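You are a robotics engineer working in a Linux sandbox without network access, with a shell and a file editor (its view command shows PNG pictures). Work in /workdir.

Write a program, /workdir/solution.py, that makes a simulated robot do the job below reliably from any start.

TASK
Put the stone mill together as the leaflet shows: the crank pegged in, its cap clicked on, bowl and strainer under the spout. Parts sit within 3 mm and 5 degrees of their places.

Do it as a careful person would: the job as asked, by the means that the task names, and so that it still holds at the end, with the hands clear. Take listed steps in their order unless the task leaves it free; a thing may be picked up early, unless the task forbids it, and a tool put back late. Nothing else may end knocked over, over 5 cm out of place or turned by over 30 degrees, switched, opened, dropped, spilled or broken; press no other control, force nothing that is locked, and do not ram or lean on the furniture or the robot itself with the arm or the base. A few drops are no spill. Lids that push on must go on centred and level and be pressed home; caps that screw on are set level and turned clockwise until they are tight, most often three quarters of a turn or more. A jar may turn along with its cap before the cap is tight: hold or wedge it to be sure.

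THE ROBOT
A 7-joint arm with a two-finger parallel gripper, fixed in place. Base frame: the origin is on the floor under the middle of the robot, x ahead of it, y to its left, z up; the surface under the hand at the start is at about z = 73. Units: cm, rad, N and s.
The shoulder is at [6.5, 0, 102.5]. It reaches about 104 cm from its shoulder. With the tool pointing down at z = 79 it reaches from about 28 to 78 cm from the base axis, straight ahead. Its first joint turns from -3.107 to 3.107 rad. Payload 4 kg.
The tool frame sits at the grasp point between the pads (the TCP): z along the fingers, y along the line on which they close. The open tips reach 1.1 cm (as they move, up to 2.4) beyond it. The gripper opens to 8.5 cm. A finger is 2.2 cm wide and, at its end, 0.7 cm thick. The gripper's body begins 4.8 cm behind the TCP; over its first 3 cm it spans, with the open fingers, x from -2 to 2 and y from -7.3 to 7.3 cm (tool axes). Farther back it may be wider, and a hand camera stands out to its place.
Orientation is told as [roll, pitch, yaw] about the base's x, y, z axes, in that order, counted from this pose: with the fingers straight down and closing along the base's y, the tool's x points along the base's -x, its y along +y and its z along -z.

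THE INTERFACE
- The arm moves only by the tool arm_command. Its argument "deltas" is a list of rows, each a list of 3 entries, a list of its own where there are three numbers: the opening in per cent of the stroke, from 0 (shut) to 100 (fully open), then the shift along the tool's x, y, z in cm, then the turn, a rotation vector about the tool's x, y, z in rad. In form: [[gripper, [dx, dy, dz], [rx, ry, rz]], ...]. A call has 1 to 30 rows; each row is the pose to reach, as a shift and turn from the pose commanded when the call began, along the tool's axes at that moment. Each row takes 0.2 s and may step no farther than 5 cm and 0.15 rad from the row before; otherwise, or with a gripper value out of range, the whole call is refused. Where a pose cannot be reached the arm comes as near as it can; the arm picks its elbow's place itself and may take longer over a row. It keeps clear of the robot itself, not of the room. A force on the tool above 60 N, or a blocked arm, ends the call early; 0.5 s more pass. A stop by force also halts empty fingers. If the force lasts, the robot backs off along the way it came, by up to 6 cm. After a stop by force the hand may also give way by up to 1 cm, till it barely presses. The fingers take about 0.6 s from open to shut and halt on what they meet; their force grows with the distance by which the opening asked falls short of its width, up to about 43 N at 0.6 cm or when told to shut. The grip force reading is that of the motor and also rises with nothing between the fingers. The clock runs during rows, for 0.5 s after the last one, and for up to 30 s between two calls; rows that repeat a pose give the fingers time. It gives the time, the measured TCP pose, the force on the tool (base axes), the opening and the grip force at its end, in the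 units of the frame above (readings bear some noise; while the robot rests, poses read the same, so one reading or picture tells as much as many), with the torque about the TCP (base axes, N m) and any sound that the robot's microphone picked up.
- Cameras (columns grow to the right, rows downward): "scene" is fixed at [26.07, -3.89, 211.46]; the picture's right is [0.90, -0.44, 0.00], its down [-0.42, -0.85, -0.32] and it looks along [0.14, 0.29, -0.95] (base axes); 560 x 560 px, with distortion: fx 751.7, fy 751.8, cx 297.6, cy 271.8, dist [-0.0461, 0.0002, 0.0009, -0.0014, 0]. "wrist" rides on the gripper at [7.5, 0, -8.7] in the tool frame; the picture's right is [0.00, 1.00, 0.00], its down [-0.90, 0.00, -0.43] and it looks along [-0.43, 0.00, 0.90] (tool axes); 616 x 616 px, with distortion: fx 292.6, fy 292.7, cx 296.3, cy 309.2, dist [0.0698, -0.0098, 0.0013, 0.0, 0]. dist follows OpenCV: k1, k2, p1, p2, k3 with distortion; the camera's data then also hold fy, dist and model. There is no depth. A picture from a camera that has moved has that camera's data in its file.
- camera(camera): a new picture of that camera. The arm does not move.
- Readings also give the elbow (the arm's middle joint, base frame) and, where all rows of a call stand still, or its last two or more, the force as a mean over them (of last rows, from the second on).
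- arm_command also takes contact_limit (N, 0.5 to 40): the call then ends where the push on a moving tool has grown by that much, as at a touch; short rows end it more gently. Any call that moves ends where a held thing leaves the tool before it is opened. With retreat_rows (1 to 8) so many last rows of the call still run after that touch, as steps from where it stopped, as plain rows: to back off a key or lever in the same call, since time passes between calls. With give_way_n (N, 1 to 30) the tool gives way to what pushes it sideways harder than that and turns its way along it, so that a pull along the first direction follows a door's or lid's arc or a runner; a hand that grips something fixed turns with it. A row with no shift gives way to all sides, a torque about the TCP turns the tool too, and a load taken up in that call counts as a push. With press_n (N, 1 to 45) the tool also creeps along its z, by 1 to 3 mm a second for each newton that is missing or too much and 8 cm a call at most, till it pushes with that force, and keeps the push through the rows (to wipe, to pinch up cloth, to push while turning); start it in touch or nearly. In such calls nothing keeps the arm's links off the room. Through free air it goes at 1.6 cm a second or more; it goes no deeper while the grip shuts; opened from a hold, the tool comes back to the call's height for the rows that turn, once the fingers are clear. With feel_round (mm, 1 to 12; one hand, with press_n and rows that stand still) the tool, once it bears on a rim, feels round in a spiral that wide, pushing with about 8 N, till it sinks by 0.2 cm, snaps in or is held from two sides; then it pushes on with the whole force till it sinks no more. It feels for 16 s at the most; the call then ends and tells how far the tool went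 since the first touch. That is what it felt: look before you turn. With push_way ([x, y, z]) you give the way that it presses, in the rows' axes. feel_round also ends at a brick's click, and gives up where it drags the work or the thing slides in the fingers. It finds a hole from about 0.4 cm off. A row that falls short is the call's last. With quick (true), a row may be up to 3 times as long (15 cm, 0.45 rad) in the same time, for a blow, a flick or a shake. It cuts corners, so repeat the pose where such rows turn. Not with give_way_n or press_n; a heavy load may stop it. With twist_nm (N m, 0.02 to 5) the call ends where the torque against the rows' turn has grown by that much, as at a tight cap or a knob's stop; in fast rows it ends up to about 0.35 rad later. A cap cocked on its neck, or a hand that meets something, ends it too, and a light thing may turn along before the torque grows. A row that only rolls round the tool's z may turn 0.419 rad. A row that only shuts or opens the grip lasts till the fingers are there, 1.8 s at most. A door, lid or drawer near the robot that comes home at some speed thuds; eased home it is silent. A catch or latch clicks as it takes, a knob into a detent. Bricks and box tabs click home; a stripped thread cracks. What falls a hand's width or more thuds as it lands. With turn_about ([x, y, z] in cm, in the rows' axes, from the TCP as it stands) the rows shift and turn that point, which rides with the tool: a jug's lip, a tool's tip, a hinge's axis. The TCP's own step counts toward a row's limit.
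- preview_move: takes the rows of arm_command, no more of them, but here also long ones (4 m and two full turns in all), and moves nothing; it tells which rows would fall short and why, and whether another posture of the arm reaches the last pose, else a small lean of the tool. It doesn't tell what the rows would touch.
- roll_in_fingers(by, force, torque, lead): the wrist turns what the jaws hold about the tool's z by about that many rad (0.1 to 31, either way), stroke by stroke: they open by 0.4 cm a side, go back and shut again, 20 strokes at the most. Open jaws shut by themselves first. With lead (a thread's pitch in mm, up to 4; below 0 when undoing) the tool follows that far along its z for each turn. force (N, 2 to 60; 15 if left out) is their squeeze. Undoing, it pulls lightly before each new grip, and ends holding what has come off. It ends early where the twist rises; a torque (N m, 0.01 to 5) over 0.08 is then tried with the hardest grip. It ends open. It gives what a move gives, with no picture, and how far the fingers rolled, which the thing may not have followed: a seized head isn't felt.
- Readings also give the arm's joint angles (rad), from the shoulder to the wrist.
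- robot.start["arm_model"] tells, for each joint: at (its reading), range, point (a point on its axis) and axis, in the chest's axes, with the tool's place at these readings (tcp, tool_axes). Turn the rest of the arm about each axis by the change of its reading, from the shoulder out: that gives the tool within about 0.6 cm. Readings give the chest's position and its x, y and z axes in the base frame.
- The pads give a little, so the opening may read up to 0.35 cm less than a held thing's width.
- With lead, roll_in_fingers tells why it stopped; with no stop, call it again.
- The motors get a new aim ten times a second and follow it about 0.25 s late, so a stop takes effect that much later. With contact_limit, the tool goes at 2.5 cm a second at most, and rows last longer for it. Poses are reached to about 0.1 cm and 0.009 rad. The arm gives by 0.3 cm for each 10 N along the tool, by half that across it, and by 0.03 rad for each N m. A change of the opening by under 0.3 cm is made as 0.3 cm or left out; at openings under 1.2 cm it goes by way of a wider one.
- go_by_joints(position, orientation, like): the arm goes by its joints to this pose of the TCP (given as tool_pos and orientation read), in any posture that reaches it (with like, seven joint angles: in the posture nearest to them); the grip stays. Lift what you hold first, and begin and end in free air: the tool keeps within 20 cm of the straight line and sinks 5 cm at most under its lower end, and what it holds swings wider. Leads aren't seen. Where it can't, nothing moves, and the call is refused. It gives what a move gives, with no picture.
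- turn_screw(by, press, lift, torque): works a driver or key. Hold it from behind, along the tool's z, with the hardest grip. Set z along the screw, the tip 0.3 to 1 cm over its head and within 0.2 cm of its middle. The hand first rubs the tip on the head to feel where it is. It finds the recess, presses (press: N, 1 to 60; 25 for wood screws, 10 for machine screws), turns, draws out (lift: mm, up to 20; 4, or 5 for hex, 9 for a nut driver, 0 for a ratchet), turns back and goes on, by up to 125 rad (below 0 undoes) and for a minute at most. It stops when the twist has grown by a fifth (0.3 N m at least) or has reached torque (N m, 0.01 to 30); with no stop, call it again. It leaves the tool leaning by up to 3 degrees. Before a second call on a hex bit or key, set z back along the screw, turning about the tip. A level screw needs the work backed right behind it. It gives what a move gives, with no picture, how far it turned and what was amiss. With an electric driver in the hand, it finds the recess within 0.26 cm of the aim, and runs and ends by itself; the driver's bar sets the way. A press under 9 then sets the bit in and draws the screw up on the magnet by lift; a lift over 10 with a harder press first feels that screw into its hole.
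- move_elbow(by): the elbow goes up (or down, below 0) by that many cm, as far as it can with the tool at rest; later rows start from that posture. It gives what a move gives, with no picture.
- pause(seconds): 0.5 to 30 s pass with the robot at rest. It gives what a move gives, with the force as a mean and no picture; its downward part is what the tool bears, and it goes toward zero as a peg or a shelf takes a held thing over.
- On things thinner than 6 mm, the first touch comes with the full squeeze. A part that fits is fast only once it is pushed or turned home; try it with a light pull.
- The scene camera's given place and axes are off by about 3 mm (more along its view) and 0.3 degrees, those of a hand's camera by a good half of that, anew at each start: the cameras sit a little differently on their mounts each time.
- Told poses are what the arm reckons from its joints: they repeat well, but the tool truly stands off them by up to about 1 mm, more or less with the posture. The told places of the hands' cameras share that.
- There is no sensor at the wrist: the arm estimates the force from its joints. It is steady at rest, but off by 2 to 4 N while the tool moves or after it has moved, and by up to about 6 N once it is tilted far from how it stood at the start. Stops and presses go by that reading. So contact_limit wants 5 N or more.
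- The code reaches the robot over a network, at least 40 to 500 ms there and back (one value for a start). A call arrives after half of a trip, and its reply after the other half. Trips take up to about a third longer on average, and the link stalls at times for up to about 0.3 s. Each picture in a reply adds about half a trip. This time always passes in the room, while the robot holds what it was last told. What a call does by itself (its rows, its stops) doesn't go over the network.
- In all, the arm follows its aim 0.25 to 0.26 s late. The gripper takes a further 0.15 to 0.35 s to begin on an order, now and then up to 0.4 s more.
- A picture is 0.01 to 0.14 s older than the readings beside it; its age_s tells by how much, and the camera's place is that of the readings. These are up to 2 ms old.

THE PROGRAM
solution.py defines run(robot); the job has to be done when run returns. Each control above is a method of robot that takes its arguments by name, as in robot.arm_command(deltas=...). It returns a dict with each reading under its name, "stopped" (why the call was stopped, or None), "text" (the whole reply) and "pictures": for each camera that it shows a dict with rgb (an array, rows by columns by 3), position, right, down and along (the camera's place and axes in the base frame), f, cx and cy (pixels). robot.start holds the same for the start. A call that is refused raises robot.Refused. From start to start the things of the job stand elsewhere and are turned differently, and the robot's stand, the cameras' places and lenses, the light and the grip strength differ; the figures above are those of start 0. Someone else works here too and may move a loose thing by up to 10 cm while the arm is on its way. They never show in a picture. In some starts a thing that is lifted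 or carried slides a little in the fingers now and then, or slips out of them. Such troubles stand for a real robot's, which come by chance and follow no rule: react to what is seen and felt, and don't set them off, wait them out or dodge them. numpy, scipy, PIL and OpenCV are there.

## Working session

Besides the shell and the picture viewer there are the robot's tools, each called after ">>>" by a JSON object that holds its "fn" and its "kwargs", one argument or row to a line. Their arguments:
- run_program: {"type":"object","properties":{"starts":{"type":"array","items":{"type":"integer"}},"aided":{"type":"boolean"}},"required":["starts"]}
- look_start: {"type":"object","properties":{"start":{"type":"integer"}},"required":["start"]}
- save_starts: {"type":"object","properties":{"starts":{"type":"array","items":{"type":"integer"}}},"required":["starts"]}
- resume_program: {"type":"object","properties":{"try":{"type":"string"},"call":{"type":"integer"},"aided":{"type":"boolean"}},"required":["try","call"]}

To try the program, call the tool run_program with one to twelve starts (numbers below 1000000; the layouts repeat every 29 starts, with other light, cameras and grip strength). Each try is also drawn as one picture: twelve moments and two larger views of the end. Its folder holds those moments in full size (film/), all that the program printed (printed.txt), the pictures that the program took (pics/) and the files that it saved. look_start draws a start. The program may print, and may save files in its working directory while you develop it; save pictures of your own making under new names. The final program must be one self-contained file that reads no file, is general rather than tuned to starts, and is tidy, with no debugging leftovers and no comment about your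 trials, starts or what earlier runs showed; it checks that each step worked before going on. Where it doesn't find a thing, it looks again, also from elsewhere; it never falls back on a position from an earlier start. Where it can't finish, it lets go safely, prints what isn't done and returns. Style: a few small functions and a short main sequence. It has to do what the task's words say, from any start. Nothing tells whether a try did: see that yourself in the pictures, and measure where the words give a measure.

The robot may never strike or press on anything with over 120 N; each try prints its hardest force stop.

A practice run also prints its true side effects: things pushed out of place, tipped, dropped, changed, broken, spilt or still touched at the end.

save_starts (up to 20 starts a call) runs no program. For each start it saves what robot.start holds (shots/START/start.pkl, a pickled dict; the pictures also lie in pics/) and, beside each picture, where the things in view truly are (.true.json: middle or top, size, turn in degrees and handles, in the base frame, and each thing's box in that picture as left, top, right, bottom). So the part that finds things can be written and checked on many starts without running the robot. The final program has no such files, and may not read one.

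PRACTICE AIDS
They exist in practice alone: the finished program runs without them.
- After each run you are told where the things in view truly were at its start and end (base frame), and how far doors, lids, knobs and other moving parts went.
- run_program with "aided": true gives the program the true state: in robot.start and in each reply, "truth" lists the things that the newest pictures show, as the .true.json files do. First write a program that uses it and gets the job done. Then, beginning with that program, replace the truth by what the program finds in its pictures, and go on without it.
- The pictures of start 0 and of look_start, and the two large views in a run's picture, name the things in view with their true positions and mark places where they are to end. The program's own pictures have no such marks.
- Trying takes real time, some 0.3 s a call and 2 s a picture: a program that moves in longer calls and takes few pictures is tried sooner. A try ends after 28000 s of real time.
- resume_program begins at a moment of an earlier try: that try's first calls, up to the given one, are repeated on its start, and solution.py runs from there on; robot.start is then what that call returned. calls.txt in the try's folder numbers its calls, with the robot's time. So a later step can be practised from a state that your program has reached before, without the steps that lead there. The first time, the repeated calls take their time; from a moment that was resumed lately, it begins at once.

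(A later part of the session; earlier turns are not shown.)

```bash
cd /workdir; cat src/e_bench.py
```

```text
# ---------------------------------------------------------------- what stands where

CELL, CORNER, CELLS = 0.25, np.array([-50.0, -80.0]), 720
MARGINS = (0.25, 0.75, 2.0)
LEDGE_HEIGHT, LEDGE_WIDTH = TABLE + 33, 8.0


def map_at(grid, points):
    cells = ((points[..., :2] - CORNER) / CELL).astype(int).clip(0, CELLS - 1)
    return grid[cells[..., 0], cells[..., 1]]


class Relief:
    """A height map of things, and copies in which they are widened by each of the MARGINS."""

    def __init__(self, ground, solids):
        self.heights = ground.copy()
        for solid, pose in solids:
            cells = ((pose(solid.points)[:, :2] - CORNER) / CELL).astype(int).clip(0, CELLS - 1)
            (i0, j0), (i1, j1) = cells.min(0), cells.max(0) + 1
            feet = np.dstack([*((np.mgrid[i0:i1, j0:j1] + 0.5) * CELL + CORNER[:, None, None]),
                              np.zeros((i1 - i0, j1 - j0))])
            enter, leave = solid.stretch(pose.inv()(feet), pose.R[2])
            patch = self.heights[i0:i1, j0:j1]
            np.maximum(patch, np.where(enter < leave, leave, TABLE), out=patch)
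        self.widened = [cv2.dilate(self.heights, cv2.getStructuringElement(
            cv2.MORPH_ELLIPSE, (int(2 * margin / CELL) + 1,) * 2)) for margin in MARGINS]

    def sunk(self, points, margin):
        """How deep the deepest of these points is in the widened things."""
        return (map_at(self.widened[MARGINS.index(margin)], points) - points[..., 2]).max(-1)

    def gaps(self, level):
        """A map of the distance to the nearest thing that rises over this level; it is below 0 within one."""
        free = self.heights < level
        return (ndimage.distance_transform_edt(free) - ndimage.distance_transform_edt(~free)) * CELL


class Bench:
    """The table and the poses of the things, as last seen.

    site: the bed's pose, as seen from several sides. lost: the things that have to be found again.
    alarms: how often each was missed in passing. decoys: the poses in which each seemed to be but was not.
    """

    def __init__(self):
        self.poses, self.mounted, self.lost = {}, {"bed"}, set()
        self.alarms, self.decoys = Counter(), defaultdict(list)
        self.site, self.table, self.half_length, self.azimuth = Pose(), Pose(), np.inf, 0.0
        self.ground = np.full((CELLS, CELLS), TABLE, np.float32)

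    def solids(self, without=None):
        return [(solid, pose) for name, pose in self.poses.items() if name != without
                for solid in SHAPES[name].solids]

    def relief(self, without=None, floor=TABLE):
        return Relief(self.ground.clip(floor), self.solids(without))

    def inboard(self, points):
        """How far points are from the table's ends, where walls and ledges may be."""
        return self.half_length - abs(self.table.inv()(points)[..., 1])

    def depth(self, points):
        """How far points are from the table's front edge and ends."""
        return np.minimum(self.inboard(points), self.table.inv()(points)[..., 0])

    def fouls_wall(self, points):
        return (self.inboard(points) < np.where(points[..., 2] > LEDGE_HEIGHT, LEDGE_WIDTH, 1.5)).any()

    def misled(self, name, pose):
        """How often a thing was looked for in vain near this pose."""
        return sum(np.linalg.norm(pose(middle(name)) - decoy(middle(name))) < 2 for decoy in self.decoys[name])

    def to_do(self):
        return [part for part in PARTS if part.name not in self.mounted]

    def place_of(self, part):
        """Where a part belongs. The stone makes up for the crank's play, so that the crank is opposite the spout."""
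        place = self.poses[part.parent] * part.place
        if part.name == "stone" and "spindle" in self.mounted:
            x, y, _ = self.poses["stone"].inv()(self.poses["spindle"].p)
            return place * upright([0, 0, 0], -y / x)
        return upright(place.p, self.poses["bed"].yaw) if part.name == "strainer" else place

    def move(self, name, pose):
        """Notes a thing's new pose; what is mounted on it or stuck in it goes along."""
        riders = [part.name for part in PARTS if part.parent == name and part.name in self.mounted]
        if name == "block":
            riders = [rider for rider, home in HOMES.items()
                      if np.linalg.norm(self.poses[rider].p - self.poses[name](home.p)) < 1]
        for rider in riders:
            self.move(rider, pose * self.poses[name].inv() * self.poses[rider])
        self.poses[name] = Pose(pose.p, spin(turn_of(pose.R)))


def table_grid(spacing, centre=SHOULDER, radius=105):
    steps = np.arange(-radius, radius, spacing)
    offsets = np.stack(np.meshgrid(steps, steps), -1).reshape(-1, 2)
    offsets = offsets[np.linalg.norm(offsets, axis=1) < radius]
    return np.c_[centre[:2] + offsets, np.full(len(offsets), TABLE)]


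def find_table(views):
    """A frame in the middle of the table's front edge, x pointing across it, and half the length seen."""
    grid, green = table_grid(0.7), False
    for view in views:
        chance, shown = lookup(cv2.erode(view.chances["table"], np.ones((5, 5))), view.project(grid))
        green = green | (shown & (chance > 0.7))
    points = grid[green]
    points = points[KDTree(points).query_ball_point(points, 3, return_length=True) > 20]
    yaw = max(around(720), key=lambda a: ((points - SHOULDER) @ heading(a)).min())
    local = upright([0, 0, 0], -yaw)(points)
    low, high = local.min(0), local.max(0)
    return upright([0, 0, 0], yaw) * Pose([low[0], (low[1] + high[1]) / 2, TABLE]), (high[1] - low[1]) / 2


def map_clutter(bench, views):
    """A height map of whatever else hides the table. It is taken to rise steeply from its near side."""
    cells = np.mgrid[0:160, -200:200].transpose(1, 2, 0) / 2
    points = bench.table(np.dstack([cells, np.zeros(cells.shape[:2])]))
    free = hidden = card = False
    for view in views:
        known = np.zeros(view.rgb.shape[:2], np.uint8)
        for solid, pose in bench.solids() + view.blinds:
            cv2.fillConvexPoly(known, cv2.convexHull(view.project(pose(solid.points)).astype(np.int32)), 1)
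        pixels, known = view.project(points), cv2.dilate(known, np.ones((9, 9)))
        flat, shown = lookup(view.chances["table"] + view.chances["card"], pixels)
        free |= shown & (flat > 0.7)
        card |= shown & (lookup(view.chances["card"], pixels)[0] > 0.5)
        hidden |= shown & (lookup(known, pixels)[0] == 0)
    hidden = ndimage.binary_opening(hidden & ~ndimage.binary_opening(free, iterations=2), iterations=3)
    heights = np.zeros(hidden.shape, np.float32)
    for row in range(1, len(heights)):
        heights[row] = hidden[row] * (ndimage.maximum_filter1d(heights[row - 1], 3) + 1).clip(2, 28)
    cells = np.mgrid[0:CELLS, 0:CELLS].transpose(1, 2, 0) * CELL + CORNER
    index = (bench.table.inv()(np.dstack([cells, np.zeros((CELLS, CELLS))]))[..., :2] * 2 + [0, 200]).T
    return TABLE + ndimage.map_coordinates(np.maximum(heights, np.float32(0.1) * card), index, order=0).T


# ---------------------------------------------------------------- finding things

ABSENT, FOUND, FAIR, LIKELY, CERTAIN = 0.15, 0.3, 0.45, 0.6, 0.85
SAMPLES = 24

Match = namedtuple("Match", "pose score")


@lru_cache(None)
def insides(solid):
    """Points all through a solid, clear of its surface."""
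    shrink = max(0.7, 1 - 2 / solid.radius)
    return solid.middle + shrink * (spread(solid.filling(solid.radius / 7), 2 * SAMPLES) - solid.middle)


@lru_cache(None)
def probes(name, rest):
    """For each colour of a resting thing: points that show it from above, and points just beside those."""
    solids, found = coloured(name, rest), []
    sky = rest.inv()(UP * 1e4)
    for colour in dict.fromkeys(solid.colour for solid in solids):
        inner, outer = [], []
        for solid in (s for s in solids if s.colour == colour):
            rim, normals = contour(solid.points, rest(solid.points)[:, :2] * 20)
            outer.append(rim + normals @ rest.R[:2] * (0.5 + 0.05 * solid.radius))
            inner.append(insides(solid))
        inner, outer = np.vstack(inner), np.vstack(outer)
        for solid in solids:
            if solid.colour == colour:
                outer = outer[~solid.hides(sky, outer - 30 * rest.R[2], 0.3)]
            else:
                inner = inner[~solid.hides(sky, inner, 0.0)]
        if len(inner):
            found.append((colour, rest(spread(inner, SAMPLES)), rest(spread(outer, SAMPLES))))
    return found


def unclaimed(view, colour, others):
    """Where the view shows this material outside of the things already known. On stone, steel shows by its gleam."""
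    chance = view.chances[colour].copy()
    if colour == "steel":
        chance = np.maximum(unclaimed(view, "grey", others), view.chances["gleam"])
    for solid, pose in others:
        if solid.colour == colour or (solid.colour, colour) == ("steel", "grey"):
            pixels = view.project(pose(solid.points)).astype(np.int32)
            cv2.fillConvexPoly(chance, cv2.convexHull(pixels), 0)
    return chance


def share(view, chance, points):
    """The mean chance over each row of points; less if few of them are in the picture."""
    values, shown = lookup(chance, view.project(points))
    return (values * shown).sum(-1) / np.maximum(shown.sum(-1), 0.6 * shown.shape[-1])


def guesses(views, name, rest, spots, others):
    """The poses in which a thing's colours agree best with the pictures, each with the views that show it best."""
    size = np.ptp(corners(name), axis=0).max()
    turns = [upright([0, 0, 0], yaw) for yaw in directions(name, rest, 36 if size > 12.5 else 16)]
    maps = [{colour: unclaimed(view, colour, others) for colour, _, _ in probes(name, rest)} for view in views]
    turned = [(colour, np.array([turn(inner) for turn in turns]), np.array([turn(outer) for turn in turns]))
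              for colour, inner, outer in probes(name, rest)]

    def contrast(which, spots, count):
        return np.array([sum(share(view, chance[colour], spots[:, None] + inner[which, :count])
                             - share(view, chance[colour], spots[:, None] + outer[which, :count])
                             for colour, inner, outer in turned) for view, chance in zip(views, maps)])

    def agreed(scores):
        return np.sort(scores, 0)[-2:].mean(0)

    hearts = spots[:, None] + rest(middle(name)) + ring(size / 12, 0, count=5)
    spots = spots[agreed([share(view, sum(chance.values()), hearts) for view, chance in zip(views, maps)]) > 0.2]
    which, spots = np.repeat(np.arange(len(turns)), len(spots)), np.tile(spots, (len(turns), 1))
    for count, keep in ((6, 3000), (SAMPLES, 200)):
        scores = contrast(which, spots, count)
        best = np.argsort(-agreed(scores))[:keep]
        which, spots, scores = which[best], spots[best], scores[:, best]
    kept = []
    for index, spot, score in zip(which, spots, scores.T):
        pose = turns[index] * rest + spot
        if len(kept) < 4 and all(apart(name, pose, other) > 1 + size / 8 for other, _ in kept):
            kept.append((pose, [views[v] for v in np.argsort(-score)[:3]]))
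    return kept


def apart(name, a, b):
    """How far two poses of a thing differ at its ends."""
    ends = corners(name)[::7] * (UP if name in ROUND else 1)
    return np.linalg.norm(a(ends) - b(ends), axis=1).max()


def colour_match(views, name, pose, others):
    """How well a thing's colours fill its outline and end there, from 0 to 1."""
    shape, within, beyond = SHAPES[name], {}, []
    known = others + [(solid, pose) for solid in shape.solids]
    for view in views:
        points, normals, colours = outline(view, shape, pose, others)
        chances = {**view.chances, "steel": unclaimed(view, "steel", others)} if name == "pin" else view.chances
        grazing = abs(unit(view.eye.p - pose.p) @ pose.R[:, 2]) < 0.5
        solids = [solid for solid in coloured(name, pose) if not (grazing and solid.colour == "dark")]
        for solid in solids:
            inner = pose(insides(solid))
            inner = inner[view.sees(inner, others + [(s, pose) for s in shape.solids if s.colour != solid.colour])]
            within.setdefault(solid, []).extend(lookup(chances[solid.colour], view.project(inner))[0])
        for colour in set(colours) & {solid.colour for solid in solids}:
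            pixels, outward = view.project(pose(points))[colours == colour], normals[colours == colour]
            within.setdefault("rim", []).extend(lookup(chances[colour], pixels - 2 * outward)[0])
            beyond.extend(lookup(unclaimed(view, colour, known), pixels + 3 * outward)[0])
    shares = [np.log(np.mean(values) + 0.02) for values in within.values() if len(values) > 8]
    return float(np.clip(1.3 * np.exp(np.mean(shares)) - np.mean(beyond), 0, 1)) if shares and beyond else 0.0


def loose_slack(name, pose, shift, lift, tilt, yaw):
    """Slack for a thing that rests somewhere: it may be off, tilted or turned about its middle."""
    arm = pose.p - pose(middle(name))
    return ([np.r_[move, 0, 0, 0] for move in (shift * X, shift * Y, lift * UP)]
            + [np.r_[np.cross(turn, arm), turn] for turn in (tilt * X, tilt * Y, yaw * UP)])


def judge(views, name, pose, others, slack, reaches=(8, 5, 3, 2, 2)):
    """Fits a thing near this pose. Returns the pose and how well edges and colour agree, from 0 to 1."""
    pose, support = fit(views, SHAPES[name], pose, slack, others, reaches)
    return Match(pose, support * colour_match(views, name, pose, others))


def best_of(matches):
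    return max(matches, key=lambda match: match.score, default=Match(None, 0.0))


def first_or_best(matches, enough):
    """The first match if it is good enough, which spares working out the others."""
    first = next(matches)
    return first if first.score > enough else best_of([first, *matches])


def lookalikes(name, pose):
    """The pose, and another that is easily taken for it."""
    if name == "crank":
        return [pose, pose * Pose().turned(np.pi * UP, middle(name))]
    if name == "cap" and abs(pose.R[2, 2]) > 0.9:
        return [pose, pose * Pose().turned(np.pi * X, middle(name))]
    if name == "hopper" and 0.05 < pose.tilt < 0.6:
        return [pose, pose.turned(np.cross(pose.R[:, 2], UP), pose(4.3 * UP))]
    return [pose]


def in_sight(view, name, pose, others):
    """The share of a thing that the view shows."""
    return view.sees(pose(np.vstack([insides(solid) for solid in SHAPES[name].solids])), others).mean()


def refit(bench, views, name, pose, shift):
    """Fits a loose thing that is within about this shift of the pose. Little of it in sight counts against it."""
    others, reaches = bench.solids(without=name), (4 + 6 * shift, 3 + 3 * shift, 4, 2, 2)
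    tilt = 0.06 if name == "hopper" else 0.1 / np.ptp(corners(name), axis=0).max()
    matches = [judge(views, name, each, others, loose_slack(name, each, shift, 0.12, tilt, 0.15), reaches)
               for each in lookalikes(name, pose)]
    hole_up = [name == "cap" and match.pose.tilt > 3 for match in matches]  # Such a cap also fits when taken as upright.
    pose, score = matches[np.argmax([match.score * (1 + 0.6 * up) for match, up in zip(matches, hole_up)])]
    return Match(pose, score * min(1, 2.5 * max(in_sight(view, name, pose, others) for view in views)))


def detect(bench, views, name, near=SHOULDER, radius=90, standing=False):
    """The likeliest pose of a loose thing in these views, standing or in any way that it can rest."""
    size, best = np.ptp(corners(name), axis=0), Match(None, 0.0)
    if name in HOMES and "block" in bench.poses:
        best = refit(bench, views, name, bench.poses["block"] * HOMES[name], 0.1)
    if name == "bed" and name in bench.poses:
        best = refit(bench, views, name, bench.poses[name], 0.3)
    if best.score > FAIR:
        return best
    spacing = np.clip(np.sort(size)[1] / 6, 0.3, 2)
    spots = table_grid(spacing, near, radius)
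    spots = spots[(bench.depth(spots) > 0) & (map_at(cv2.dilate(bench.ground, np.ones((17, 17))), spots) < TABLE + 5)]
    spots[:, 2] = map_at(bench.relief(without=name).heights, spots) if size.max() < 9 else TABLE
    for rest in resting_poses(name)[:1 if standing else None]:
        if best.score > LIKELY:
            spots = spots[np.linalg.norm(spots - best.pose.p, axis=1) < size.max()]
        matches = [refit(bench, shown, name, pose, spacing)
                   for pose, shown in guesses(views, name, rest, spots, bench.solids(without=name))]
        found = best_of(match._replace(score=match.score * 0.7 ** bench.misled(name, match.pose)) for match in matches)
        best = found if found.score > best.score + 0.03 else best
        if best.score > CERTAIN:
            break
    return best


def detect_all(bench, views, least):
    """Notes the things that match this well and returns the names of the others. Each that is found helps with the rest."""
    for name in 2 * THINGS:
        if name not in bench.poses and (name not in HOMES or "block" in bench.poses):
            match = detect(bench, views, name, standing=least > FOUND)
            if match.score > least:
                bench.poses[name] = match.pose
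    return [name for name in THINGS if name not in bench.poses]


def take_stock(bench, views, but=None):
    """Notes as lost the loose things that these views should show close by in their old places, and do not."""
    for name in set(THINGS) - (bench.mounted - {"bed"}) - {but}:
        pose, others = bench.poses[name], bench.solids(without=name)
        shown = [view for view in views if np.linalg.norm((view.eye.p - pose.p)[:2]) < 30
                 and in_sight(view, name, pose, others) > (0.3 if name == "bed" else 0.7)]
        slack = loose_slack(name, pose, 0.4, 0.12, 0.02, 0.1)
        if shown and bench.alarms[name] < 2 and fit(shown, SHAPES[name], pose, slack, others)[1] < 0.5:
            bench.lost.add(name)
            bench.alarms[name] += 1
```

```bash
cd /workdir; cat src/f_plan.py
```

```text
# ---------------------------------------------------------------- planning grasps and ways

LEANS = np.radians([0, 10, -10, 20, -20, 30, -30])
BOWL_SLOPE = 0.16
CLEARANCE = 2.5
DRAGGING = 2.0

# pose: the part's, turned to suit. grasp: the tool in the part's frame. width: between the fingers.
# The part is mounted, unless there is a target to set it down at or a shift to slide it by.
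Plan = namedtuple("Plan", "cost pose grasp width target shift", defaults=[None] * 5)
NO_PLAN = Plan(np.inf)


def cheapest(plans):
    return min(plans, key=lambda plan: plan.cost, default=NO_PLAN)


def pinch(point, yaw, lean, width):
    """The tool pose that has the ends of the pads at this point."""
    return hand(point, yaw, lean) * Pose(UP * (0.5 - tip_reach(width)))


def mounting_grasps(part):
    """Ways to hold a part so that it can go into its place."""
    def at(x, y, yaw, lean):
        return pinch([x, y, part.tips + 0.5 + 0.61 * abs(np.sin(lean))], yaw, lean, part.width)

    if part.name == "stone":
        x = (5 - part.width / 2) * (1 if part is STONE_BY_RIM else -1)
        return [at(x, 0, side * np.pi / 2, 0) for side in (-1, 1)]
    if part.name == "bowl":
        return [at(0, 4 * side, 0, lean).turned(-side * BOWL_SLOPE * X, np.array([0, 4 * side, 3.2]))
                for side in (-1, 1) for lean in LEANS]
    x = {"crank": -2.2, "strainer": 6.0}.get(part.name, 0)
    return [at(x, 0, yaw, lean) for yaw in (0, np.pi)[:1 + (part.name not in ROUND)] for lean in LEANS]


def turning_grasps(part):
    """Ways to hold a part by its waist from any side, or else by its ends, each with the width between the fingers."""
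    waist, length = UP * part.waist, corners(part.name)[:, 2].max()
    grasps = [(pinch(waist, yaw, lean, part.width), part.width) for yaw in (0, np.pi) for lean in around(48)]
    if length < 7 and part.name != "hopper":
        grasps += [(Pose(UP * length / 2, spin(X * np.pi / 2)) * pinch([x, 0, 0], yaw, lean, length), length)
                   for x in (0, 0.5, -0.5, 0.9, -0.9) for yaw in (0, np.pi)
                   for lean in around(1 if part.name in ROUND else 48)]
    return grasps


def opening_for(width):
    return width and min(OPEN, max(width + 1.6, 2.4))


def effort(bench, relief, tool, width, rise):
    """How awkward it is to have the tool here on a part this wide; endless if it cannot be."""
    joints = tool.R[2, 2] < -0.35 and abs(tool.R[2, 1]) < 0.3 and posture(tool + UP * rise) and posture(tool)
    if not joints:
        return np.inf
    pads, links, rest = map(tool, gripper_points(round(opening_for(width), 1)))
    pads = np.vstack([pads, tool(gripper_points(round(width, 1))[0])])
    if (max(relief.sunk(pads, 0.25) + 0.05, relief.sunk(links, 0.25) + 0.3, relief.sunk(rest, 0.75) + 0.5) > 0
            or bench.fouls_wall(rest) or bench.fouls_wall(rest + UP * 10)):
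        return np.inf
    crowding = sum(np.clip(relief.sunk(points, margin) + room, 0, 1)
                   for points, margin, room in ((pads, 0.75, 0.1), (links, 0.75, 1), (links, 2.0, 0), (rest, 2.0, 2)))
    span, wrist_radius = span_to(tool + UP * rise), np.hypot(*(tool(-HAND * UP) - SHOULDER)[:2])
    strain = 0.1 * joints[6] ** 2 + 0.3 * joints[4] ** 2 + 0.3 * max(0, span - 70) + 0.3 * max(0, 26 - wrist_radius)
    return crowding + strain + 1.5 * (np.pi - tool.tilt)


def overload(tool):
    """The cost of holding the stone with the tool here. Far out, the shoulder cannot bear it."""
    return 0.4 * max(0, to_polar(tool)[0] - 64) ** 2


def best_stone_place(bench, relief, part, grasp):
    """The stone may go on turned, to spare shoulder and wrist. It is then turned home, with a new grasp if need be."""
    plans = []
    for sense in (1, -1):
        blocked = False
        for angle in around(24)[:13]:
            pose = bench.place_of(part) * upright([0, 0, 0], sense * angle)
            blocked |= effort(bench, relief, pose * grasp, part.width, 0) == np.inf
            cost = effort(bench, relief, pose * grasp, part.width, part.depth + 1) + overload(pose * grasp)
            plans.append(Plan(cost + angle + (angle > 0) + 4 * blocked, pose))
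    return cheapest(plans)


def free_turn(bench, tool, width, angle):
    """The turn nearest to this angle, either way round, that the tool can give the stone on its pin."""
    relief, reached = bench.relief(without="stone"), []
    for goal in (angle, angle - 2 * np.pi * np.sign(angle)):
        turns = np.linspace(0, goal, int(abs(goal) / 0.13) + 2)
        free = [effort(bench, relief, tool.turned(UP * turn, bench.poses["stone"].p), width, 0) < np.inf
                for turn in turns[1:-1]]
        if all(free):
            return goal
        reached.append(turns[free.index(False)])
    return min(reached, key=lambda turn: abs(wrap(angle - turn)))


def best_place(bench, relief, part, grasp):
    """The easiest turn of a part in its place for this grasp."""
    if part is PART["stone"]:
        return best_stone_place(bench, relief, part, grasp)
    rise = part.depth + 1 if part.way[2] else 0
    return cheapest(Plan(effort(bench, relief, pose * grasp, part.width, rise), pose)
                    for pose in equivalents(part.name, bench.place_of(part)))


def plan_mounting(bench, relief, part):
    """The grasp that serves best both where the part lies and where it goes."""
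    best, poses = NO_PLAN, equivalents(part.name, bench.poses[part.name], flips=True)
    for grasp in mounting_grasps(part):
        taking = cheapest(Plan(effort(bench, relief, pose * grasp, part.width, 1), pose, grasp, part.width)
                          for pose in poses)
        if taking.cost < best.cost:
            blind = grasp.R[0, 0] * {"crank": -1, "strainer": 1}.get(part.name, 0) > 0
            cost = taking.cost + 3 * blind + best_place(bench, relief, part, grasp).cost
            best = cheapest([best, taking._replace(cost=cost)])
    return best


def ways_to_lift(bench, relief, part, pose):
    """The easiest form of each turning grasp, drawn up where the pads would meet the table."""
    plans, poses = [], equivalents(part.name, pose, flips=True)
    for grasp, width in turning_grasps(part):
        options = []
        for each in poses:
            tool = each * grasp
            if tool.R[2, 2] < -0.35 and abs(tool.R[2, 1]) < 0.3:
                pads = tool(gripper_points(round(width, 1))[0])
                lift = max(0, relief.sunk(pads, 0.25) + 0.12)
                if pads[:, 2].min() + lift < each(UP * part.waist)[2] - 0.25:
                    tool += UP * lift
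                    options.append(Plan(effort(bench, relief, tool, width, 3), each, each.inv() * tool, width))
        plans.append(cheapest(options))
    return [plan for plan in plans if plan.cost < np.inf]


def free_spots(bench, relief, near):
    """A few open places on the table that the arm reaches well."""
    spots = table_grid(1.0, radius=68)
    room = np.minimum(map_at(relief.gaps(TABLE + 0.05), spots), bench.depth(spots) - 3)
    appeal = (room.clip(None, 11) - 0.03 * np.linalg.norm(spots - near, axis=1)
              - 0.3 * (abs(np.hypot(*(spots - SHOULDER)[:, :2].T) - 52) - 8).clip(0))
    chosen = []
    for _ in range(3):
        chosen.append(spots[appeal.argmax()])
        appeal[np.linalg.norm(spots - chosen[-1], axis=1) < 10] = -np.inf
    return chosen


def ways_down(bench, relief, plans, rests, spots):
    """The plans with each target at which their grasp can set the part down, easiest first."""
    targets = [(upright(spot, yaw) * rest, 0.5 * rank) for rank, spot in enumerate(spots)
               for rest in rests for yaw in around(16)]
    found = [cheapest(plan._replace(target=target, cost=plan.cost + extra
                                    + effort(bench, relief, target * plan.grasp + UP * 0.1, plan.width, 3))
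                      for plan in plans) for target, extra in targets]
    return sorted((plan for plan in found if plan.cost < np.inf), key=lambda plan: plan.cost)


def plan_righting(bench, relief, part):
    """A move that stands the part up in an open place, or else one after which that can be done."""
    pose, rests = bench.poses[part.name], resting_poses(part.name)
    spots, plans = free_spots(bench, relief, pose.p), ways_to_lift(bench, relief, part, pose)
    direct = cheapest(ways_down(bench, relief, plans, rests[:1], spots))
    if direct.cost < np.inf:
        return direct
    for plan in ways_down(bench, relief, plans, rests[1:], spots):
        if ways_down(bench, relief, ways_to_lift(bench, relief, part, plan.target), rests[:1], spots[:1]):
            return plan
    return NO_PLAN


def slides(relief, start):
    """The straight shifts toward the robot along which the stone meets nothing."""
    shifts = []
    for bearing in to_polar(start)[1] + np.radians(range(-75, 76, 15)):
        track = -heading(bearing) * np.arange(1.5, 17, 1.5)[:, None]
        clear = relief.sunk(ring(5, TABLE + 0.05, *start.p[:2]) + track[:, None], 0.75) < 0
        shifts += list(track[np.logical_and.accumulate(clear)])
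    return shifts


def plan_hooking(bench, relief, part):
    """The open fingers hook behind the stone to draw it nearer, in two moves if need be."""
    def outlook(pose):
        lifting = min(effort(bench, relief, pose * grasp, part.width, 1) + overload(pose * grasp)
                      for grasp in mounting_grasps(part))
        return min([lifting] + [DRAGGING + 1 + overload(pose + 0.8 * shift) for shift in slides(relief, pose)])

    stone, best = bench.poses["stone"], NO_PLAN
    for cost, shift in sorted(((outlook(stone + shift) + 0.05 * np.linalg.norm(shift), shift)
                               for shift in slides(relief, stone)), key=lambda pair: pair[0]):
        for lean in np.radians(range(0, 50, 5)) if DRAGGING + cost < best.cost else ():
            behind = upright(stone.p, np.arctan2(-shift[1], -shift[0]))
            tool = behind * hand([5.3, 0, 5.3], 0, lean) * Pose([1.1, 0, 2 - tip_reach(5)])
            hooking = np.mean([effort(bench, relief, tool + shift * k, 3.4, 2) for k in (0, 0.5, 1)])
            best = cheapest([best, Plan(DRAGGING + cost + hooking, stone, stone.inv() * tool, 3.4, shift=shift)])
    return best


def plan_sliding(bench, relief, part):
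    """The shut fingers press on a part that is hemmed in or far out, and draw it into the open."""
    pose = bench.poses[part.name]
    body = pose(corners(part.name))
    gaps = relief.gaps(body[:, 2].min() + 0.5)
    shifts = np.array([heading(bearing) * np.arange(0, 8.5, 0.5)[:, None] for bearing in around(24)])
    moved = body + shifts[:, :, None]
    room = np.minimum(map_at(gaps, moved), bench.depth(moved) - 2).min(2)
    free = np.logical_and.accumulate(room > min(room[0, 0], 1) - CELL, axis=1)
    far = (np.linalg.norm((pose.p + shifts - SHOULDER)[..., :2], axis=2) - 62).clip(0)
    gain = np.where(free, room.clip(None, 5) - 0.3 * far - 0.1 * np.linalg.norm(shifts, axis=2), -np.inf)
    shift = shifts.reshape(-1, 3)[gain.argmax()]
    spot = pose(UP * 0.5) if part.name in DISHES else np.r_[pose(middle(part.name))[:2], body[:, 2].max()]
    tools = [pinch(spot + UP * 0.5, yaw, lean, 0) for yaw in around(16) for lean in LEANS if shift.any()]
    return cheapest(Plan(sum(effort(bench, relief, tool + shift * k, 0, 2) for k in (0, 0.5, 1)),
                         pose, pose.inv() * tool, 0, shift=shift) for tool in tools)


def route(bench, relief, start, goal, points, stride):
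    """Poses that take the tool round the base to the goal, with these points of its frame clear of everything."""
    a, b = to_polar(start), to_polar(goal)
    change = abs(b - a)
    count = int(max(np.hypot(change[0], change[1] * max(a[0], b[0])) / 2.2, (change[1] + change[3:].sum()) / 0.1)) + 2
    even, options = np.linspace(0, 1, count), []
    late, early = even ** 3, 1 - (1 - even) ** 3
    for swinging, turning, dip in ((even, even, 0), (even, late, 0), (even, early, 0), (late, even, 0),
                                   (early, even, 0), (even, even, 8), (even, even, 16)):
        track = a + (b - a) * np.c_[even, swinging, even, turning, turning, turning]
        track[:, 0] -= dip * np.sin(np.pi * even)
        lifts = [relief.sunk(from_polar(*place)(points), 2.0) + CLEARANCE for place in track]
        floor = ndimage.maximum_filter1d(track[:, 2] + np.clip(lifts, 0, None), 3)
        track[:, 2] = np.minimum(np.maximum.accumulate(floor), np.maximum.accumulate(floor[::-1])[::-1])
        poses = [within_reach(from_polar(*place)) for place in track]
        faults = sum(bench.fouls_wall(pose(points)) + (not posture(pose)) for pose in poses)
        options.append((20 * faults + 0.3 * track[:, 2].max() + 0.1 * dip + (turning is not swinging), poses))
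    poses = [start] + min(options, key=lambda option: option[0])[1] + [goal]
    return [within_reach(pose) for pair in zip(poses, poses[1:]) for pose in between(*pair, stride)]
```

```bash
cd /workdir; cat src/g_steps.py
```

```text
# ---------------------------------------------------------------- looking round

BED_TOP = TABLE + 12  # The empty hand travels over this level, as things may have been moved.


def travel(arm, bench, goal, name=None):
    """Goes to the goal over everything, with the named part in the fingers if there is one."""
    points = list(gripper_points(round(arm.width if arm.held else arm.opening, 1)))
    if arm.held:
        points.append(arm.held(corners(name)[::3]))
    relief = bench.relief(without=name) if arm.held else bench.relief(floor=BED_TOP)
    if not arm.follow(route(bench, relief, arm.pose, goal, np.vstack(points), 1.2 if name == "stone" else 3.0)):
        raise Trouble("the arm was stopped on its way")
    arm.raise_elbow()


def clear_of(relief, tool, margin, room):
    """The tool pose, raised till the open hand has this much room over everything."""
    return within_reach(tool + UP * max(0, relief.sunk(tool(np.vstack(gripper_points(OPEN))), margin) + room))


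def overhead(arm, bench, azimuth, radius, z):
    """The tool pose in which the wrist camera looks straight down from about this place."""
    spot = SHOULDER * X + np.clip(radius, 32, 72) * heading(min(azimuth, MAST_AZIMUTH)) + UP * z
    along = bench.table.R @ Y * np.sign(bench.table.inv()(spot)[1])
    spot -= along * max(0, 17 - bench.inboard(spot))
    tool = hand([0, 0, 0], to_polar(Pose(spot))[1], np.radians(25))
    return clear_of(bench.relief(), tool + (spot - tool(arm.mount.p)), 2.0, 5)


def look_from(arm, bench, places, name=None):
    views = []
    for place in places:
        travel(arm, bench, overhead(arm, bench, *place), name)
        views.append(arm.look())
    return views


def untwist(arm, bench):
    """Swings a flipped wrist back, high over the middle of the table."""
    for radius, lean in ((46, 0.8), (48, 0.6), (50, 0.8)):
        if arm.twisted():
            azimuth = min(bench.azimuth, MAST_AZIMUTH - 0.5)
            with suppress(Trouble, arm.robot.Refused):
                travel(arm, bench, from_polar(radius, azimuth, TABLE + 37, 0, -lean, to_polar(arm.pose)[5]))
            if arm.pose.p[2] > TABLE + 33:
                with suppress(arm.robot.Refused):
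                    arm.swing(from_polar(radius, azimuth, TABLE + 37, 0, -lean, 0))


def survey_places(bench, round_number):
    """Camera places over the whole work area; they differ from round to round."""
    turn, out = 0.2 * np.sin(2 * round_number), 6 * (round_number % 3)
    return [(bench.azimuth + turn + aside, radius + out, 117) for aside, radius in
            ((0, 36), (0.5, 36), (-0.6, 36), (-0.35, 58), (0.3, 58))]


def places_round(point):
    radius, azimuth = to_polar(Pose(point))[:2]
    azimuth = min(azimuth, MAST_AZIMUTH - 8 / radius)
    return [(azimuth + aside / radius, radius + out, TABLE + 37) for aside, out in ((-8, -10), (0, 2), (8, -10))]


def survey(arm, bench):
    """Finds the table, the wrist camera's true place and every thing of the job."""
    eye = eye_of(arm.robot.start["pictures"]["scene"])
    bench.azimuth = to_polar(eye * Pose(UP * (TABLE - eye.p[2]) / eye.R[2, 2]))[1] + 0.1
    places, shots = survey_places(bench, 0), []
    if (excess := to_polar(arm.pose)[1] - MAST_AZIMUTH + 0.2) > 0:
        arm.follow([arm.pose.turned(-UP * angle, SHOULDER) for angle in np.linspace(0, excess, 14)])
    with suppress(arm.robot.Refused):
        arm.swing(overhead(arm, bench, *places[0]))
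    for place in places[:3]:
        travel(arm, bench, overhead(arm, bench, *place))
        shots.append((arm.picture(), arm.pose))
    arm.mount = calibrate([picture for picture, _ in shots], arm.mount, arm.width)
    views = [View(picture, tool, arm.mount, arm.width) for picture, tool in shots]
    bench.table, bench.half_length = find_table(views)
    views += look_from(arm, bench, places[3:])
    for number, least in enumerate((LIKELY, FAIR, FOUND, FOUND)):
        if number:
            views += look_from(arm, bench, survey_places(bench, number))
        if not (missing := detect_all(bench, views, least)):
            break
    else:
        raise Failure("these were not found: " + ", ".join(missing))
    bench.site = bench.poses["bed"]
    bench.ground = map_clutter(bench, views)


def search(arm, bench, name, holding=None):
    """Finds a thing again: round where it last was, then ever more widely. Returns the views taken."""
    near, views = bench.poses[name](middle(name)), []
    for number, places in enumerate([places_round(near)] + [survey_places(bench, k) for k in range(3)]):
        views += look_from(arm, bench, places, holding)
        match = detect(bench, views, name, *((near, 22) if number == 0 else ()))
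        if name in PART and PART[name].parent in bench.mounted:
            placed = in_place(bench, views, PART[name])
            match = placed if placed.score > max(match.score, FAIR) else match
        if match.score > (LIKELY, FAIR, FOUND, FOUND)[number]:
            bench.move(name, match.pose)
            bench.site = match.pose if name == "bed" else bench.site
            bench.lost.discard(name)
            return views
    raise Failure("the %s was not found again" % name)


# ---------------------------------------------------------------- measuring at close range

# How far each part of the mill may be shifted and turned from its seat.
PLAY = {"bed": [0.15, 0.15, 0.06, 0.001, 0.001, 0.005], "stone": [0.12, 0.12, 0.005, 0.001, 0.001, 0.05],
        "crank": [0.15, 0.15, 0.02, 0.005, 0.005, 0.02], "spindle": [0.08, 0.08, 0.03, 0.01, 0.01, 0],
        "bush": [0.07, 0.07, 0.03, 0, 0, 0], "bowl": [0.15, 0.15, 0.03, 0, 0, 0]}


def measure_mill(bench, views, name):
    """Measures the bed and each part on it up to the named one. Tells whether that one was seen."""
    if name != "bed":
        measure_mill(bench, views, PART[name].parent)
    starts = [bench.site if name == "bed" else bench.place_of(PART[name])]
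    if name == "stone":
        last, centred = bench.poses[name], starts[0].p
        starts = [upright(p, last.yaw) for p in ([*last.p[:2], centred[2]], centred)]
    reaches = (4, 3, 2, 2) if name == "bed" else (8, 5, 3, 2, 2)
    match = best_of(judge(views, name, start, bench.solids(without=name), PLAY[name], reaches) for start in starts)
    if match.score > FOUND:
        bench.move(name, match.pose)
    return match.score > FOUND


def measure_held(arm, bench, view, part):
    """Measures how the part sits in the fingers, where it may have slid."""
    pads = view.tool(UP * (tip_reach(part.width) - 1))
    x, y, z = view.tool.R.T

    def attempt(shift, turn):
        pose = (view.tool * arm.held).turned(turn * y, pads) + shift
        slack = [np.r_[move, 0, 0, 0] for move in (0.15 * x, 0.05 * y, 0.15 * z)]
        slack += [np.r_[np.cross(axis, pose.p - pads), axis] for axis in (0.01 * x, 0.04 * y, 0.01 * z)]
        return judge([view], part.name, pose, bench.solids(without=part.name), slack)

    match = attempt(0 * z, 0)
    if match.score < LIKELY:
        slid = best_of(attempt(along * z + across * x, turn) for along, across, turn in
                       ((0.5, 0, 0), (1, 0, 0), (-0.5, 0, 0), (0, 0.5, 0), (0, -0.5, 0),
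                        (0, 0, 0.15), (0, 0, -0.15), (0.3, 0, 0.3), (0.3, 0, -0.3)))
        match = slid if slid.score > 1.2 * match.score + 0.05 else match
    if match.score > ABSENT:
        arm.held = view.tool.inv() * match.pose
    bench.poses[part.name] = view.tool * arm.held
    return match.score > ABSENT


def bush_is_empty(bench, views):
    """Whether bronze shows where the pin would hide it."""
    axis = bench.place_of(PART["pin"])(UP * np.linspace(2.6, 4.2, 17)[:, None])
    return any(np.sort(lookup(view.chances["bronze"], view.project(axis))[0])[-4] > 0.8 for view in views)


def in_place(bench, views, part):
    """Fits a part in its place, which it may fall short of."""
    measure_mill(bench, views, part.parent)
    place = bench.place_of(part)
    if part.name == "pin" and bush_is_empty(bench, views):
        return Match(place, 0.0)
    if part.name == "stone":
        place = upright(place.p, bench.poses["stone"].yaw)
    way = place.R @ part.way
    slack = [np.r_[move, 0, 0, 0] for move in (0.08 * X, 0.08 * Y, 0.04 * UP, 0.3 * way)]
    slack += [np.r_[0, 0, 0, turn] for turn in (0.01 * X, 0.01 * Y, 0.03 * UP)]
    return first_or_best((judge(views, part.name, place + shift, bench.solids(without=part.name), slack)
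                          for shift in [0 * way, -0.6 * way, *ring(0.2, 0, count=4)]), CERTAIN)


def misfit(bench, part):
    """How far a part is short of its place, beside it, and tilted or turned from it."""
    pose, place = bench.poses[part.name], bench.place_of(part)
    offs = [place.inv() * each for each in equivalents(part.name, pose, flips=True)]
    off = min(offs, key=lambda each: each.tilt)
    angle = off.tilt if part.name in ROUND else np.linalg.norm(turn_of(off.R))
    return -off.p @ part.way, np.linalg.norm(np.cross(off.p, part.way)), angle


def entered(bench, part):
    short, beside, _ = misfit(bench, part)
    return short < part.depth - 0.3 and beside < 0.4 and bench.poses[part.name].R[2, 2] ** 2 > 0.98


def seated(arm, bench, part):
    if part.name == "cap":
        return arm.clicked
    short, beside, angle = misfit(bench, part)
    return short < (0.18 if part.name == "crank" else 0.28) and beside < 0.3 and angle < 0.075


def review(arm, bench):
    """Looks at the mill from three sides, and strikes off the parts that have left their places."""
    views = look_from(arm, bench, places_round(bench.poses["bed"](5 * X)))
    for name, later in UNSECURED.items():
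        if name in bench.mounted and later not in bench.mounted:
            match = in_place(bench, views, PART[name])
            bench.move(name, match.pose)
            if match.score < ABSENT:
                bench.lost.add(name)
            if name in bench.lost or not seated(arm, bench, PART[name]):
                bench.mounted.remove(name)


# ---------------------------------------------------------------- handling parts

def make_plan(bench, part):
    relief = bench.relief(without=part.name)
    plan = plan_mounting(bench, relief, part)
    if part.name == "stone" and not entered(bench, part):
        lifting = overload(plan.pose * plan.grasp) + 1 if plan.pose else np.inf
        if lifting > DRAGGING + 1:
            plan = cheapest([plan._replace(cost=lifting), plan_hooking(bench, relief, part)])
    elif plan.cost == np.inf and part.waist:
        plan = plan_righting(bench, relief, part)
    if plan.cost == np.inf and not entered(bench, part):
        plan = plan_sliding(bench, relief, part)
    if plan.cost == np.inf:
        raise Trouble("the fingers cannot get at it")
    return plan


def over(plan, name, room):
    """The plan's grasp, raised till the finger tips are this far above the part."""
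    tool = plan.pose * plan.grasp
    tips = tool(gripper_points(round(plan.width, 1))[0])[:, 2].min()
    return within_reach(tool + UP * (plan.pose(corners(name))[:, 2].max() + room - tips))


def hover(arm, bench, plan, name):
    """Brings the open hand close over a part and returns its view. From higher up it first checks the things around."""
    low = clear_of(bench.relief(), over(plan, name, 2.5), 0.75, 1)
    travel(arm, bench, clear_of(bench.relief(floor=BED_TOP), low, 0.75, CLEARANCE))
    view = arm.look()
    take_stock(bench, [view], but=name)
    if bench.lost:
        raise Trouble("these have been moved: " + ", ".join(bench.lost))
    if arm.pose.p[2] < low.p[2] + 1:
        return view
    if not arm.line(low, contact_limit=12):
        raise Trouble("the hand met something")
    return arm.look()


def approach(arm, bench, part):
    """Hovers over the part, measures it, and returns the plan for it as it lies."""
    for _ in range(3):
        plan = make_plan(bench, part)
        views = [hover(arm, bench, plan, part.name)]
        match = first_or_best((refit(bench, views, part.name, plan.pose + shift, 0.5)
                               for shift in [0 * UP, *ring(0.8, 0, count=6)]), LIKELY)
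        if match.score < LIKELY:
            match = best_of([match, detect(bench, views, part.name, plan.pose(middle(part.name)), 3)])
        if match.score < FOUND:
            bench.decoys[part.name].append(plan.pose)
            raise Trouble("it is not where it was")
        bench.poses[part.name] = match.pose
        if apart(part.name, match.pose, plan.pose) < 0.8:
            return plan._replace(pose=match.pose)
    raise Trouble("it could not be measured")


def lower_onto(arm, plan, name, shift):
    """Brings the open fingers down round the part. Returns how far above the planned grasp they stopped.

    The stone's feed hole leaves the finger little room, so there it is also tried a little to each side.
    """
    arm.grip(opening_for(plan.width))
    for aside in (0, 0.14, -0.14, 0.28, -0.28) if name == "stone" else (0,):
        goal = plan.pose * plan.grasp * Pose(aside * X) + shift
        above = over(plan, name, 0.6) * Pose(aside * X) + shift
        if not arm.follow(between(arm.pose, above, 1.0) + between(above, goal, 0.4), contact_limit=10):
            arm.line(arm.pose + UP * 0.15)
        if (short := arm.pose.p[2] - goal.p[2]) < (1.0 if name == "stone" else 0.5):
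            return short
    raise Trouble("the fingers met something")


def take(arm, bench, part, plan):
    """Grips the part. On the stone, the inner finger goes down the middle of the feed hole."""
    goal, shift = plan.pose * plan.grasp, np.zeros(3)
    if part.name == "stone":
        shift = plan.pose.R @ X * np.sign(plan.grasp.p[0]) * ((opening_for(part.width) - part.width) / 2 - 0.13)
    goal += UP * lower_onto(arm, plan, part.name, shift)
    arm.opening = 0
    arm.line(goal)
    arm.grip(0)
    if abs(arm.width - plan.width) > 0.5:
        bench.decoys[part.name].append(plan.pose)
        raise Trouble("the fingers did not close on it")
    arm.held = Pose([*goal.p[:2], arm.pose.p[2]], goal.R).inv() * plan.pose


def release(arm, bench, part):
    """Opens the fingers a little, lifts them off the part, and then opens them wide."""
    if arm.held:
        bench.move(part.name, arm.pose * arm.held)
    arm.grip(arm.width + (0.4 if part.name == "stone" else 1.4))
    arm.line(clear_of(bench.relief(without=part.name), arm.pose + UP * 5, 0.75, 1))
    arm.grip(OPEN)


def slide(arm, bench, part, plan):
    """Draws a part over the table, with open fingers hooked behind it or with shut ones pressed on it."""
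    lower_onto(arm, plan, part.name, 0 * UP)
    if plan.width:
        arm.line(arm.pose + (plan.shift + 1.4 * unit(plan.shift)), 0.4, contact_limit=30)
        arm.line(arm.pose + -unit(plan.shift))
    else:
        arm.press(-UP, 8)
        arm.press(-UP, 20 if part.name == "stone" else 8, between(arm.pose, arm.pose + plan.shift, 0.4))
        arm.line(arm.pose + UP, 0.3)
    bench.poses[part.name] = plan.pose + plan.shift
    release(arm, bench, part)


def set_down(arm, bench, part, target):
    travel(arm, bench, target * arm.held.inv() + UP * 2, part.name)
    measure_held(arm, bench, arm.look(), part)
    goal = target * arm.held.inv()
    arm.line(goal + UP * 0.5)
    arm.line(goal + UP * -0.25, 0.1, contact_limit=5)
    release(arm, bench, part)
    bench.poses[part.name] = target


def standing_off(bench, part, gap):
    """The shift from a part's place to where it is this far from going in. Bowl and strainer clear the spout."""
    outward = bench.poses["bed"].R @ X * (2 + gap) * (part.name in DISHES)
    return outward - bench.poses[part.parent].R @ part.way * (part.depth + gap)


def carry_to_mill(arm, bench, part):
    """Brings the held part near its place. Tells whether the mill is seen where it was."""
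    place = best_place(bench, bench.relief(without=part.name), part, arm.held.inv())
    if not place.pose:
        raise Trouble("it cannot go in as it is held")
    gap = 4 if part.name == "cap" else 2
    travel(arm, bench, place.pose * arm.held.inv() + standing_off(bench, part, gap), part.name)
    bench.poses[part.name] = arm.pose * arm.held
    return measure_mill(bench, [arm.look()], "bed")


def aim(arm, bench, part):
    """Measures the held part and the mill. Returns the tool pose at which the part is in its place."""
    view = arm.look()
    if not measure_held(arm, bench, view, part):
        raise Trouble("it is not in the fingers as it should be")
    measure_mill(bench, [view], part.parent)
    pose, place = bench.poses[part.name], bench.place_of(part)
    if part.name in ROUND + ("stone",):
        place = place * upright([0, 0, 0], (place.inv() * pose).yaw)
    return (place * SAG.inv() if part.name == "crank" else place) * arm.held.inv()


def push_in(arm, bench, part, goal):
    """Pushes the held part toward its place and tells whether it got there. The crank is rocked so as not to jam."""
    way = bench.poses[part.parent].R @ part.way
    arm.line(goal + way * 0.3, 0.15, contact_limit=5 if part.name in DISHES else 8)
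    short = (goal.p - arm.pose.p) @ way
    if part.name == "crank" and short < part.depth - 0.5:
        crank = arm.pose * arm.held
        arm.press(way, 12, [arm.pose.turned(0.03 * np.sin(2 * phase) * crank.R @ Y, crank([2.5, 0, 1]))
                            for phase in np.linspace(0, 2 * np.pi, 17)])
    elif short > 0.3 and part.name not in DISHES + ("cap",):
        arm.press(way, 12)
    measure_held(arm, bench, arm.look(), part)
    return misfit(bench, part)[0] < 0.45 or seated(arm, bench, part)


def steer_stone(arm, bench):
    """Turns and shifts the held stone on its pin till it is centred, with its socket away from the spout.

    It is swayed to and fro meanwhile, so that friction does not hold it back.
    """
    for _ in range(3):
        bench.move("stone", arm.pose * arm.held)
        measure_mill(bench, [arm.look()], "stone")
        pose, place = bench.poses["stone"], bench.place_of(PART["stone"])
        arm.held = arm.pose.inv() * pose
        angle, shift = free_turn(bench, arm.pose, arm.width, wrap(place.yaw - pose.yaw)), (place.p - pose.p) * (X + Y)
        if abs(angle) < 0.01 and np.linalg.norm(shift) < 0.08:
            return
        turns = np.r_[np.linspace(0, angle, int(abs(angle) / 0.07) + 2), angle + 0.04 * np.sin(around(12)), angle]
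        arm.follow([arm.pose.turned(UP * turn, pose.p) + shift for turn in turns])


def click_cap(arm):
    """Presses the cap ever harder until it is heard to snap on, or the crank gives way. Then eases off."""
    start = arm.pose
    for force in (13, 17, 22, 28):
        if not arm.clicked and start.p[2] - arm.pose.p[2] < 0.8:
            arm.press(-UP, force)
    arm.press(-UP, 3)


def insert(arm, bench, part):
    """Carries the held part to the mill and puts it in. Where it meets a rim, it is tried a little to each side."""
    if not carry_to_mill(arm, bench, part):
        measure_mill(bench, search(arm, bench, "bed", part.name), part.parent)
        carry_to_mill(arm, bench, part)
    for ahead, aside in 0.13 * np.array([(0, 0), (1, 0), (-1, 0), (0, 1), (0, -1), (2, 0), (-2, 0)]):
        for _ in range(4):
            before, goal = arm.pose, aim(arm, bench, part)
            arm.line(within_reach(goal + standing_off(bench, part, 0.5)))
            if np.linalg.norm(arm.pose.p - before.p) < 0.2:
                break
        way = bench.poses[part.parent].R @ part.way
        goal += ahead * np.cross(way, goal.R @ Y) + aside * goal.R @ Y
        arm.line(goal + way * -(part.depth + 0.4))
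        if push_in(arm, bench, part, goal):
            return
        arm.line(goal + way * -(part.depth + 1.4), 0.5)
    raise Trouble("it does not go in")


def handle(arm, bench, part):
    """Does the next thing that brings a part nearer to its place."""
    plan = approach(arm, bench, part)
    if plan.shift is not None:
        return slide(arm, bench, part, plan)
    take(arm, bench, part, plan)
    if plan.target:
        return set_down(arm, bench, part, plan.target)
    if entered(bench, part):
        push_in(arm, bench, part, aim(arm, bench, part))
    else:
        arm.line(within_reach(arm.pose + UP * 2.5), 0.6)
        insert(arm, bench, part)
    if part.name == "stone":
        steer_stone(arm, bench)
    if part.name == "cap":
        click_cap(arm)
    release(arm, bench, part)
    match = in_place(bench, [arm.look()], part)
    if match.score < FOUND:
        raise Trouble("it is not in its place")
    bench.poses[part.name] = match.pose


def let_go(arm, bench, part):
    """Frees the hand; a part that is not yet on the mill is first set down in an open place."""
    if arm.held:
        bench.poses[part.name] = arm.pose * arm.held
    if arm.held and not arm.slipped() and not entered(bench, part):
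        relief = bench.relief(without=part.name)
        holding = [Plan(0, None, arm.held.inv(), arm.width)]
        plan = cheapest(ways_down(bench, relief, holding, resting_poses(part.name)[:1],
                                  free_spots(bench, relief, arm.pose.p)))
        if plan.target:
            with suppress(Trouble):
                return set_down(arm, bench, part, plan.target)
    release(arm, bench, part)


def centre_stone(arm, bench):
    """Work on the crank shifts and turns the stone within its play. This sets it right again."""
    for _ in range(3):
        with suppress(Trouble):
            measure_mill(bench, look_from(arm, bench, places_round(bench.poses["bed"](-3 * X))), "crank")
            _, beside, angle = misfit(bench, STONE_BY_RIM)
            if beside < 0.12 and angle < 0.014:
                return
            crank = bench.poses["bed"].inv() * bench.poses["crank"]
            travel(arm, bench, over(make_plan(bench, STONE_BY_RIM), "stone", 2.5))
            measure_mill(bench, [arm.look()], "stone")
            bench.move("crank", bench.poses["bed"] * crank)
            take(arm, bench, STONE_BY_RIM, make_plan(bench, STONE_BY_RIM))
            steer_stone(arm, bench)
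        release(arm, bench, STONE_BY_RIM)


def advance(arm, bench, part):
    """Does the next step for this part: finding again what is lost, or handling it."""
    untwist(arm, bench)
    arm.clicked &= part.name == "cap"
    if arm.clicked:
        bench.lost.discard("cap")
    if bench.lost:
        name = min(bench.lost, key=THINGS.index)
        take_stock(bench, search(arm, bench, name), but=name)
        if not bench.lost and len(bench.mounted) > 1:
            review(arm, bench)
        return
    if not seated(arm, bench, part):
        handle(arm, bench, part)
    if seated(arm, bench, part):
        bench.mounted.add(part.name)
        if part.name == "cap":
            centre_stone(arm, bench)
        if not bench.to_do():
            review(arm, bench)


def run(robot):
    arm, bench, steps = Arm(robot), Bench(), Counter()
    try:
        survey(arm, bench)
        while bench.to_do():
            part = bench.to_do()[0]
            steps[part.name] += 1
            if steps[part.name] > 20:
                raise Failure("the %s could not be put in its place" % part.name)
            try:
                advance(arm, bench, part)
            except (Trouble, robot.Refused) as trouble:
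                print("%s: %s" % (part.name, trouble))
                let_go(arm, bench, part)
                bench.lost.add(part.name)
        print("The mill is put together.")
    except (Failure, Trouble, robot.Refused) as failure:
        print("Stopped, as %s. Not done: %s." % (failure, ", ".join(part.name for part in bench.to_do())))
```

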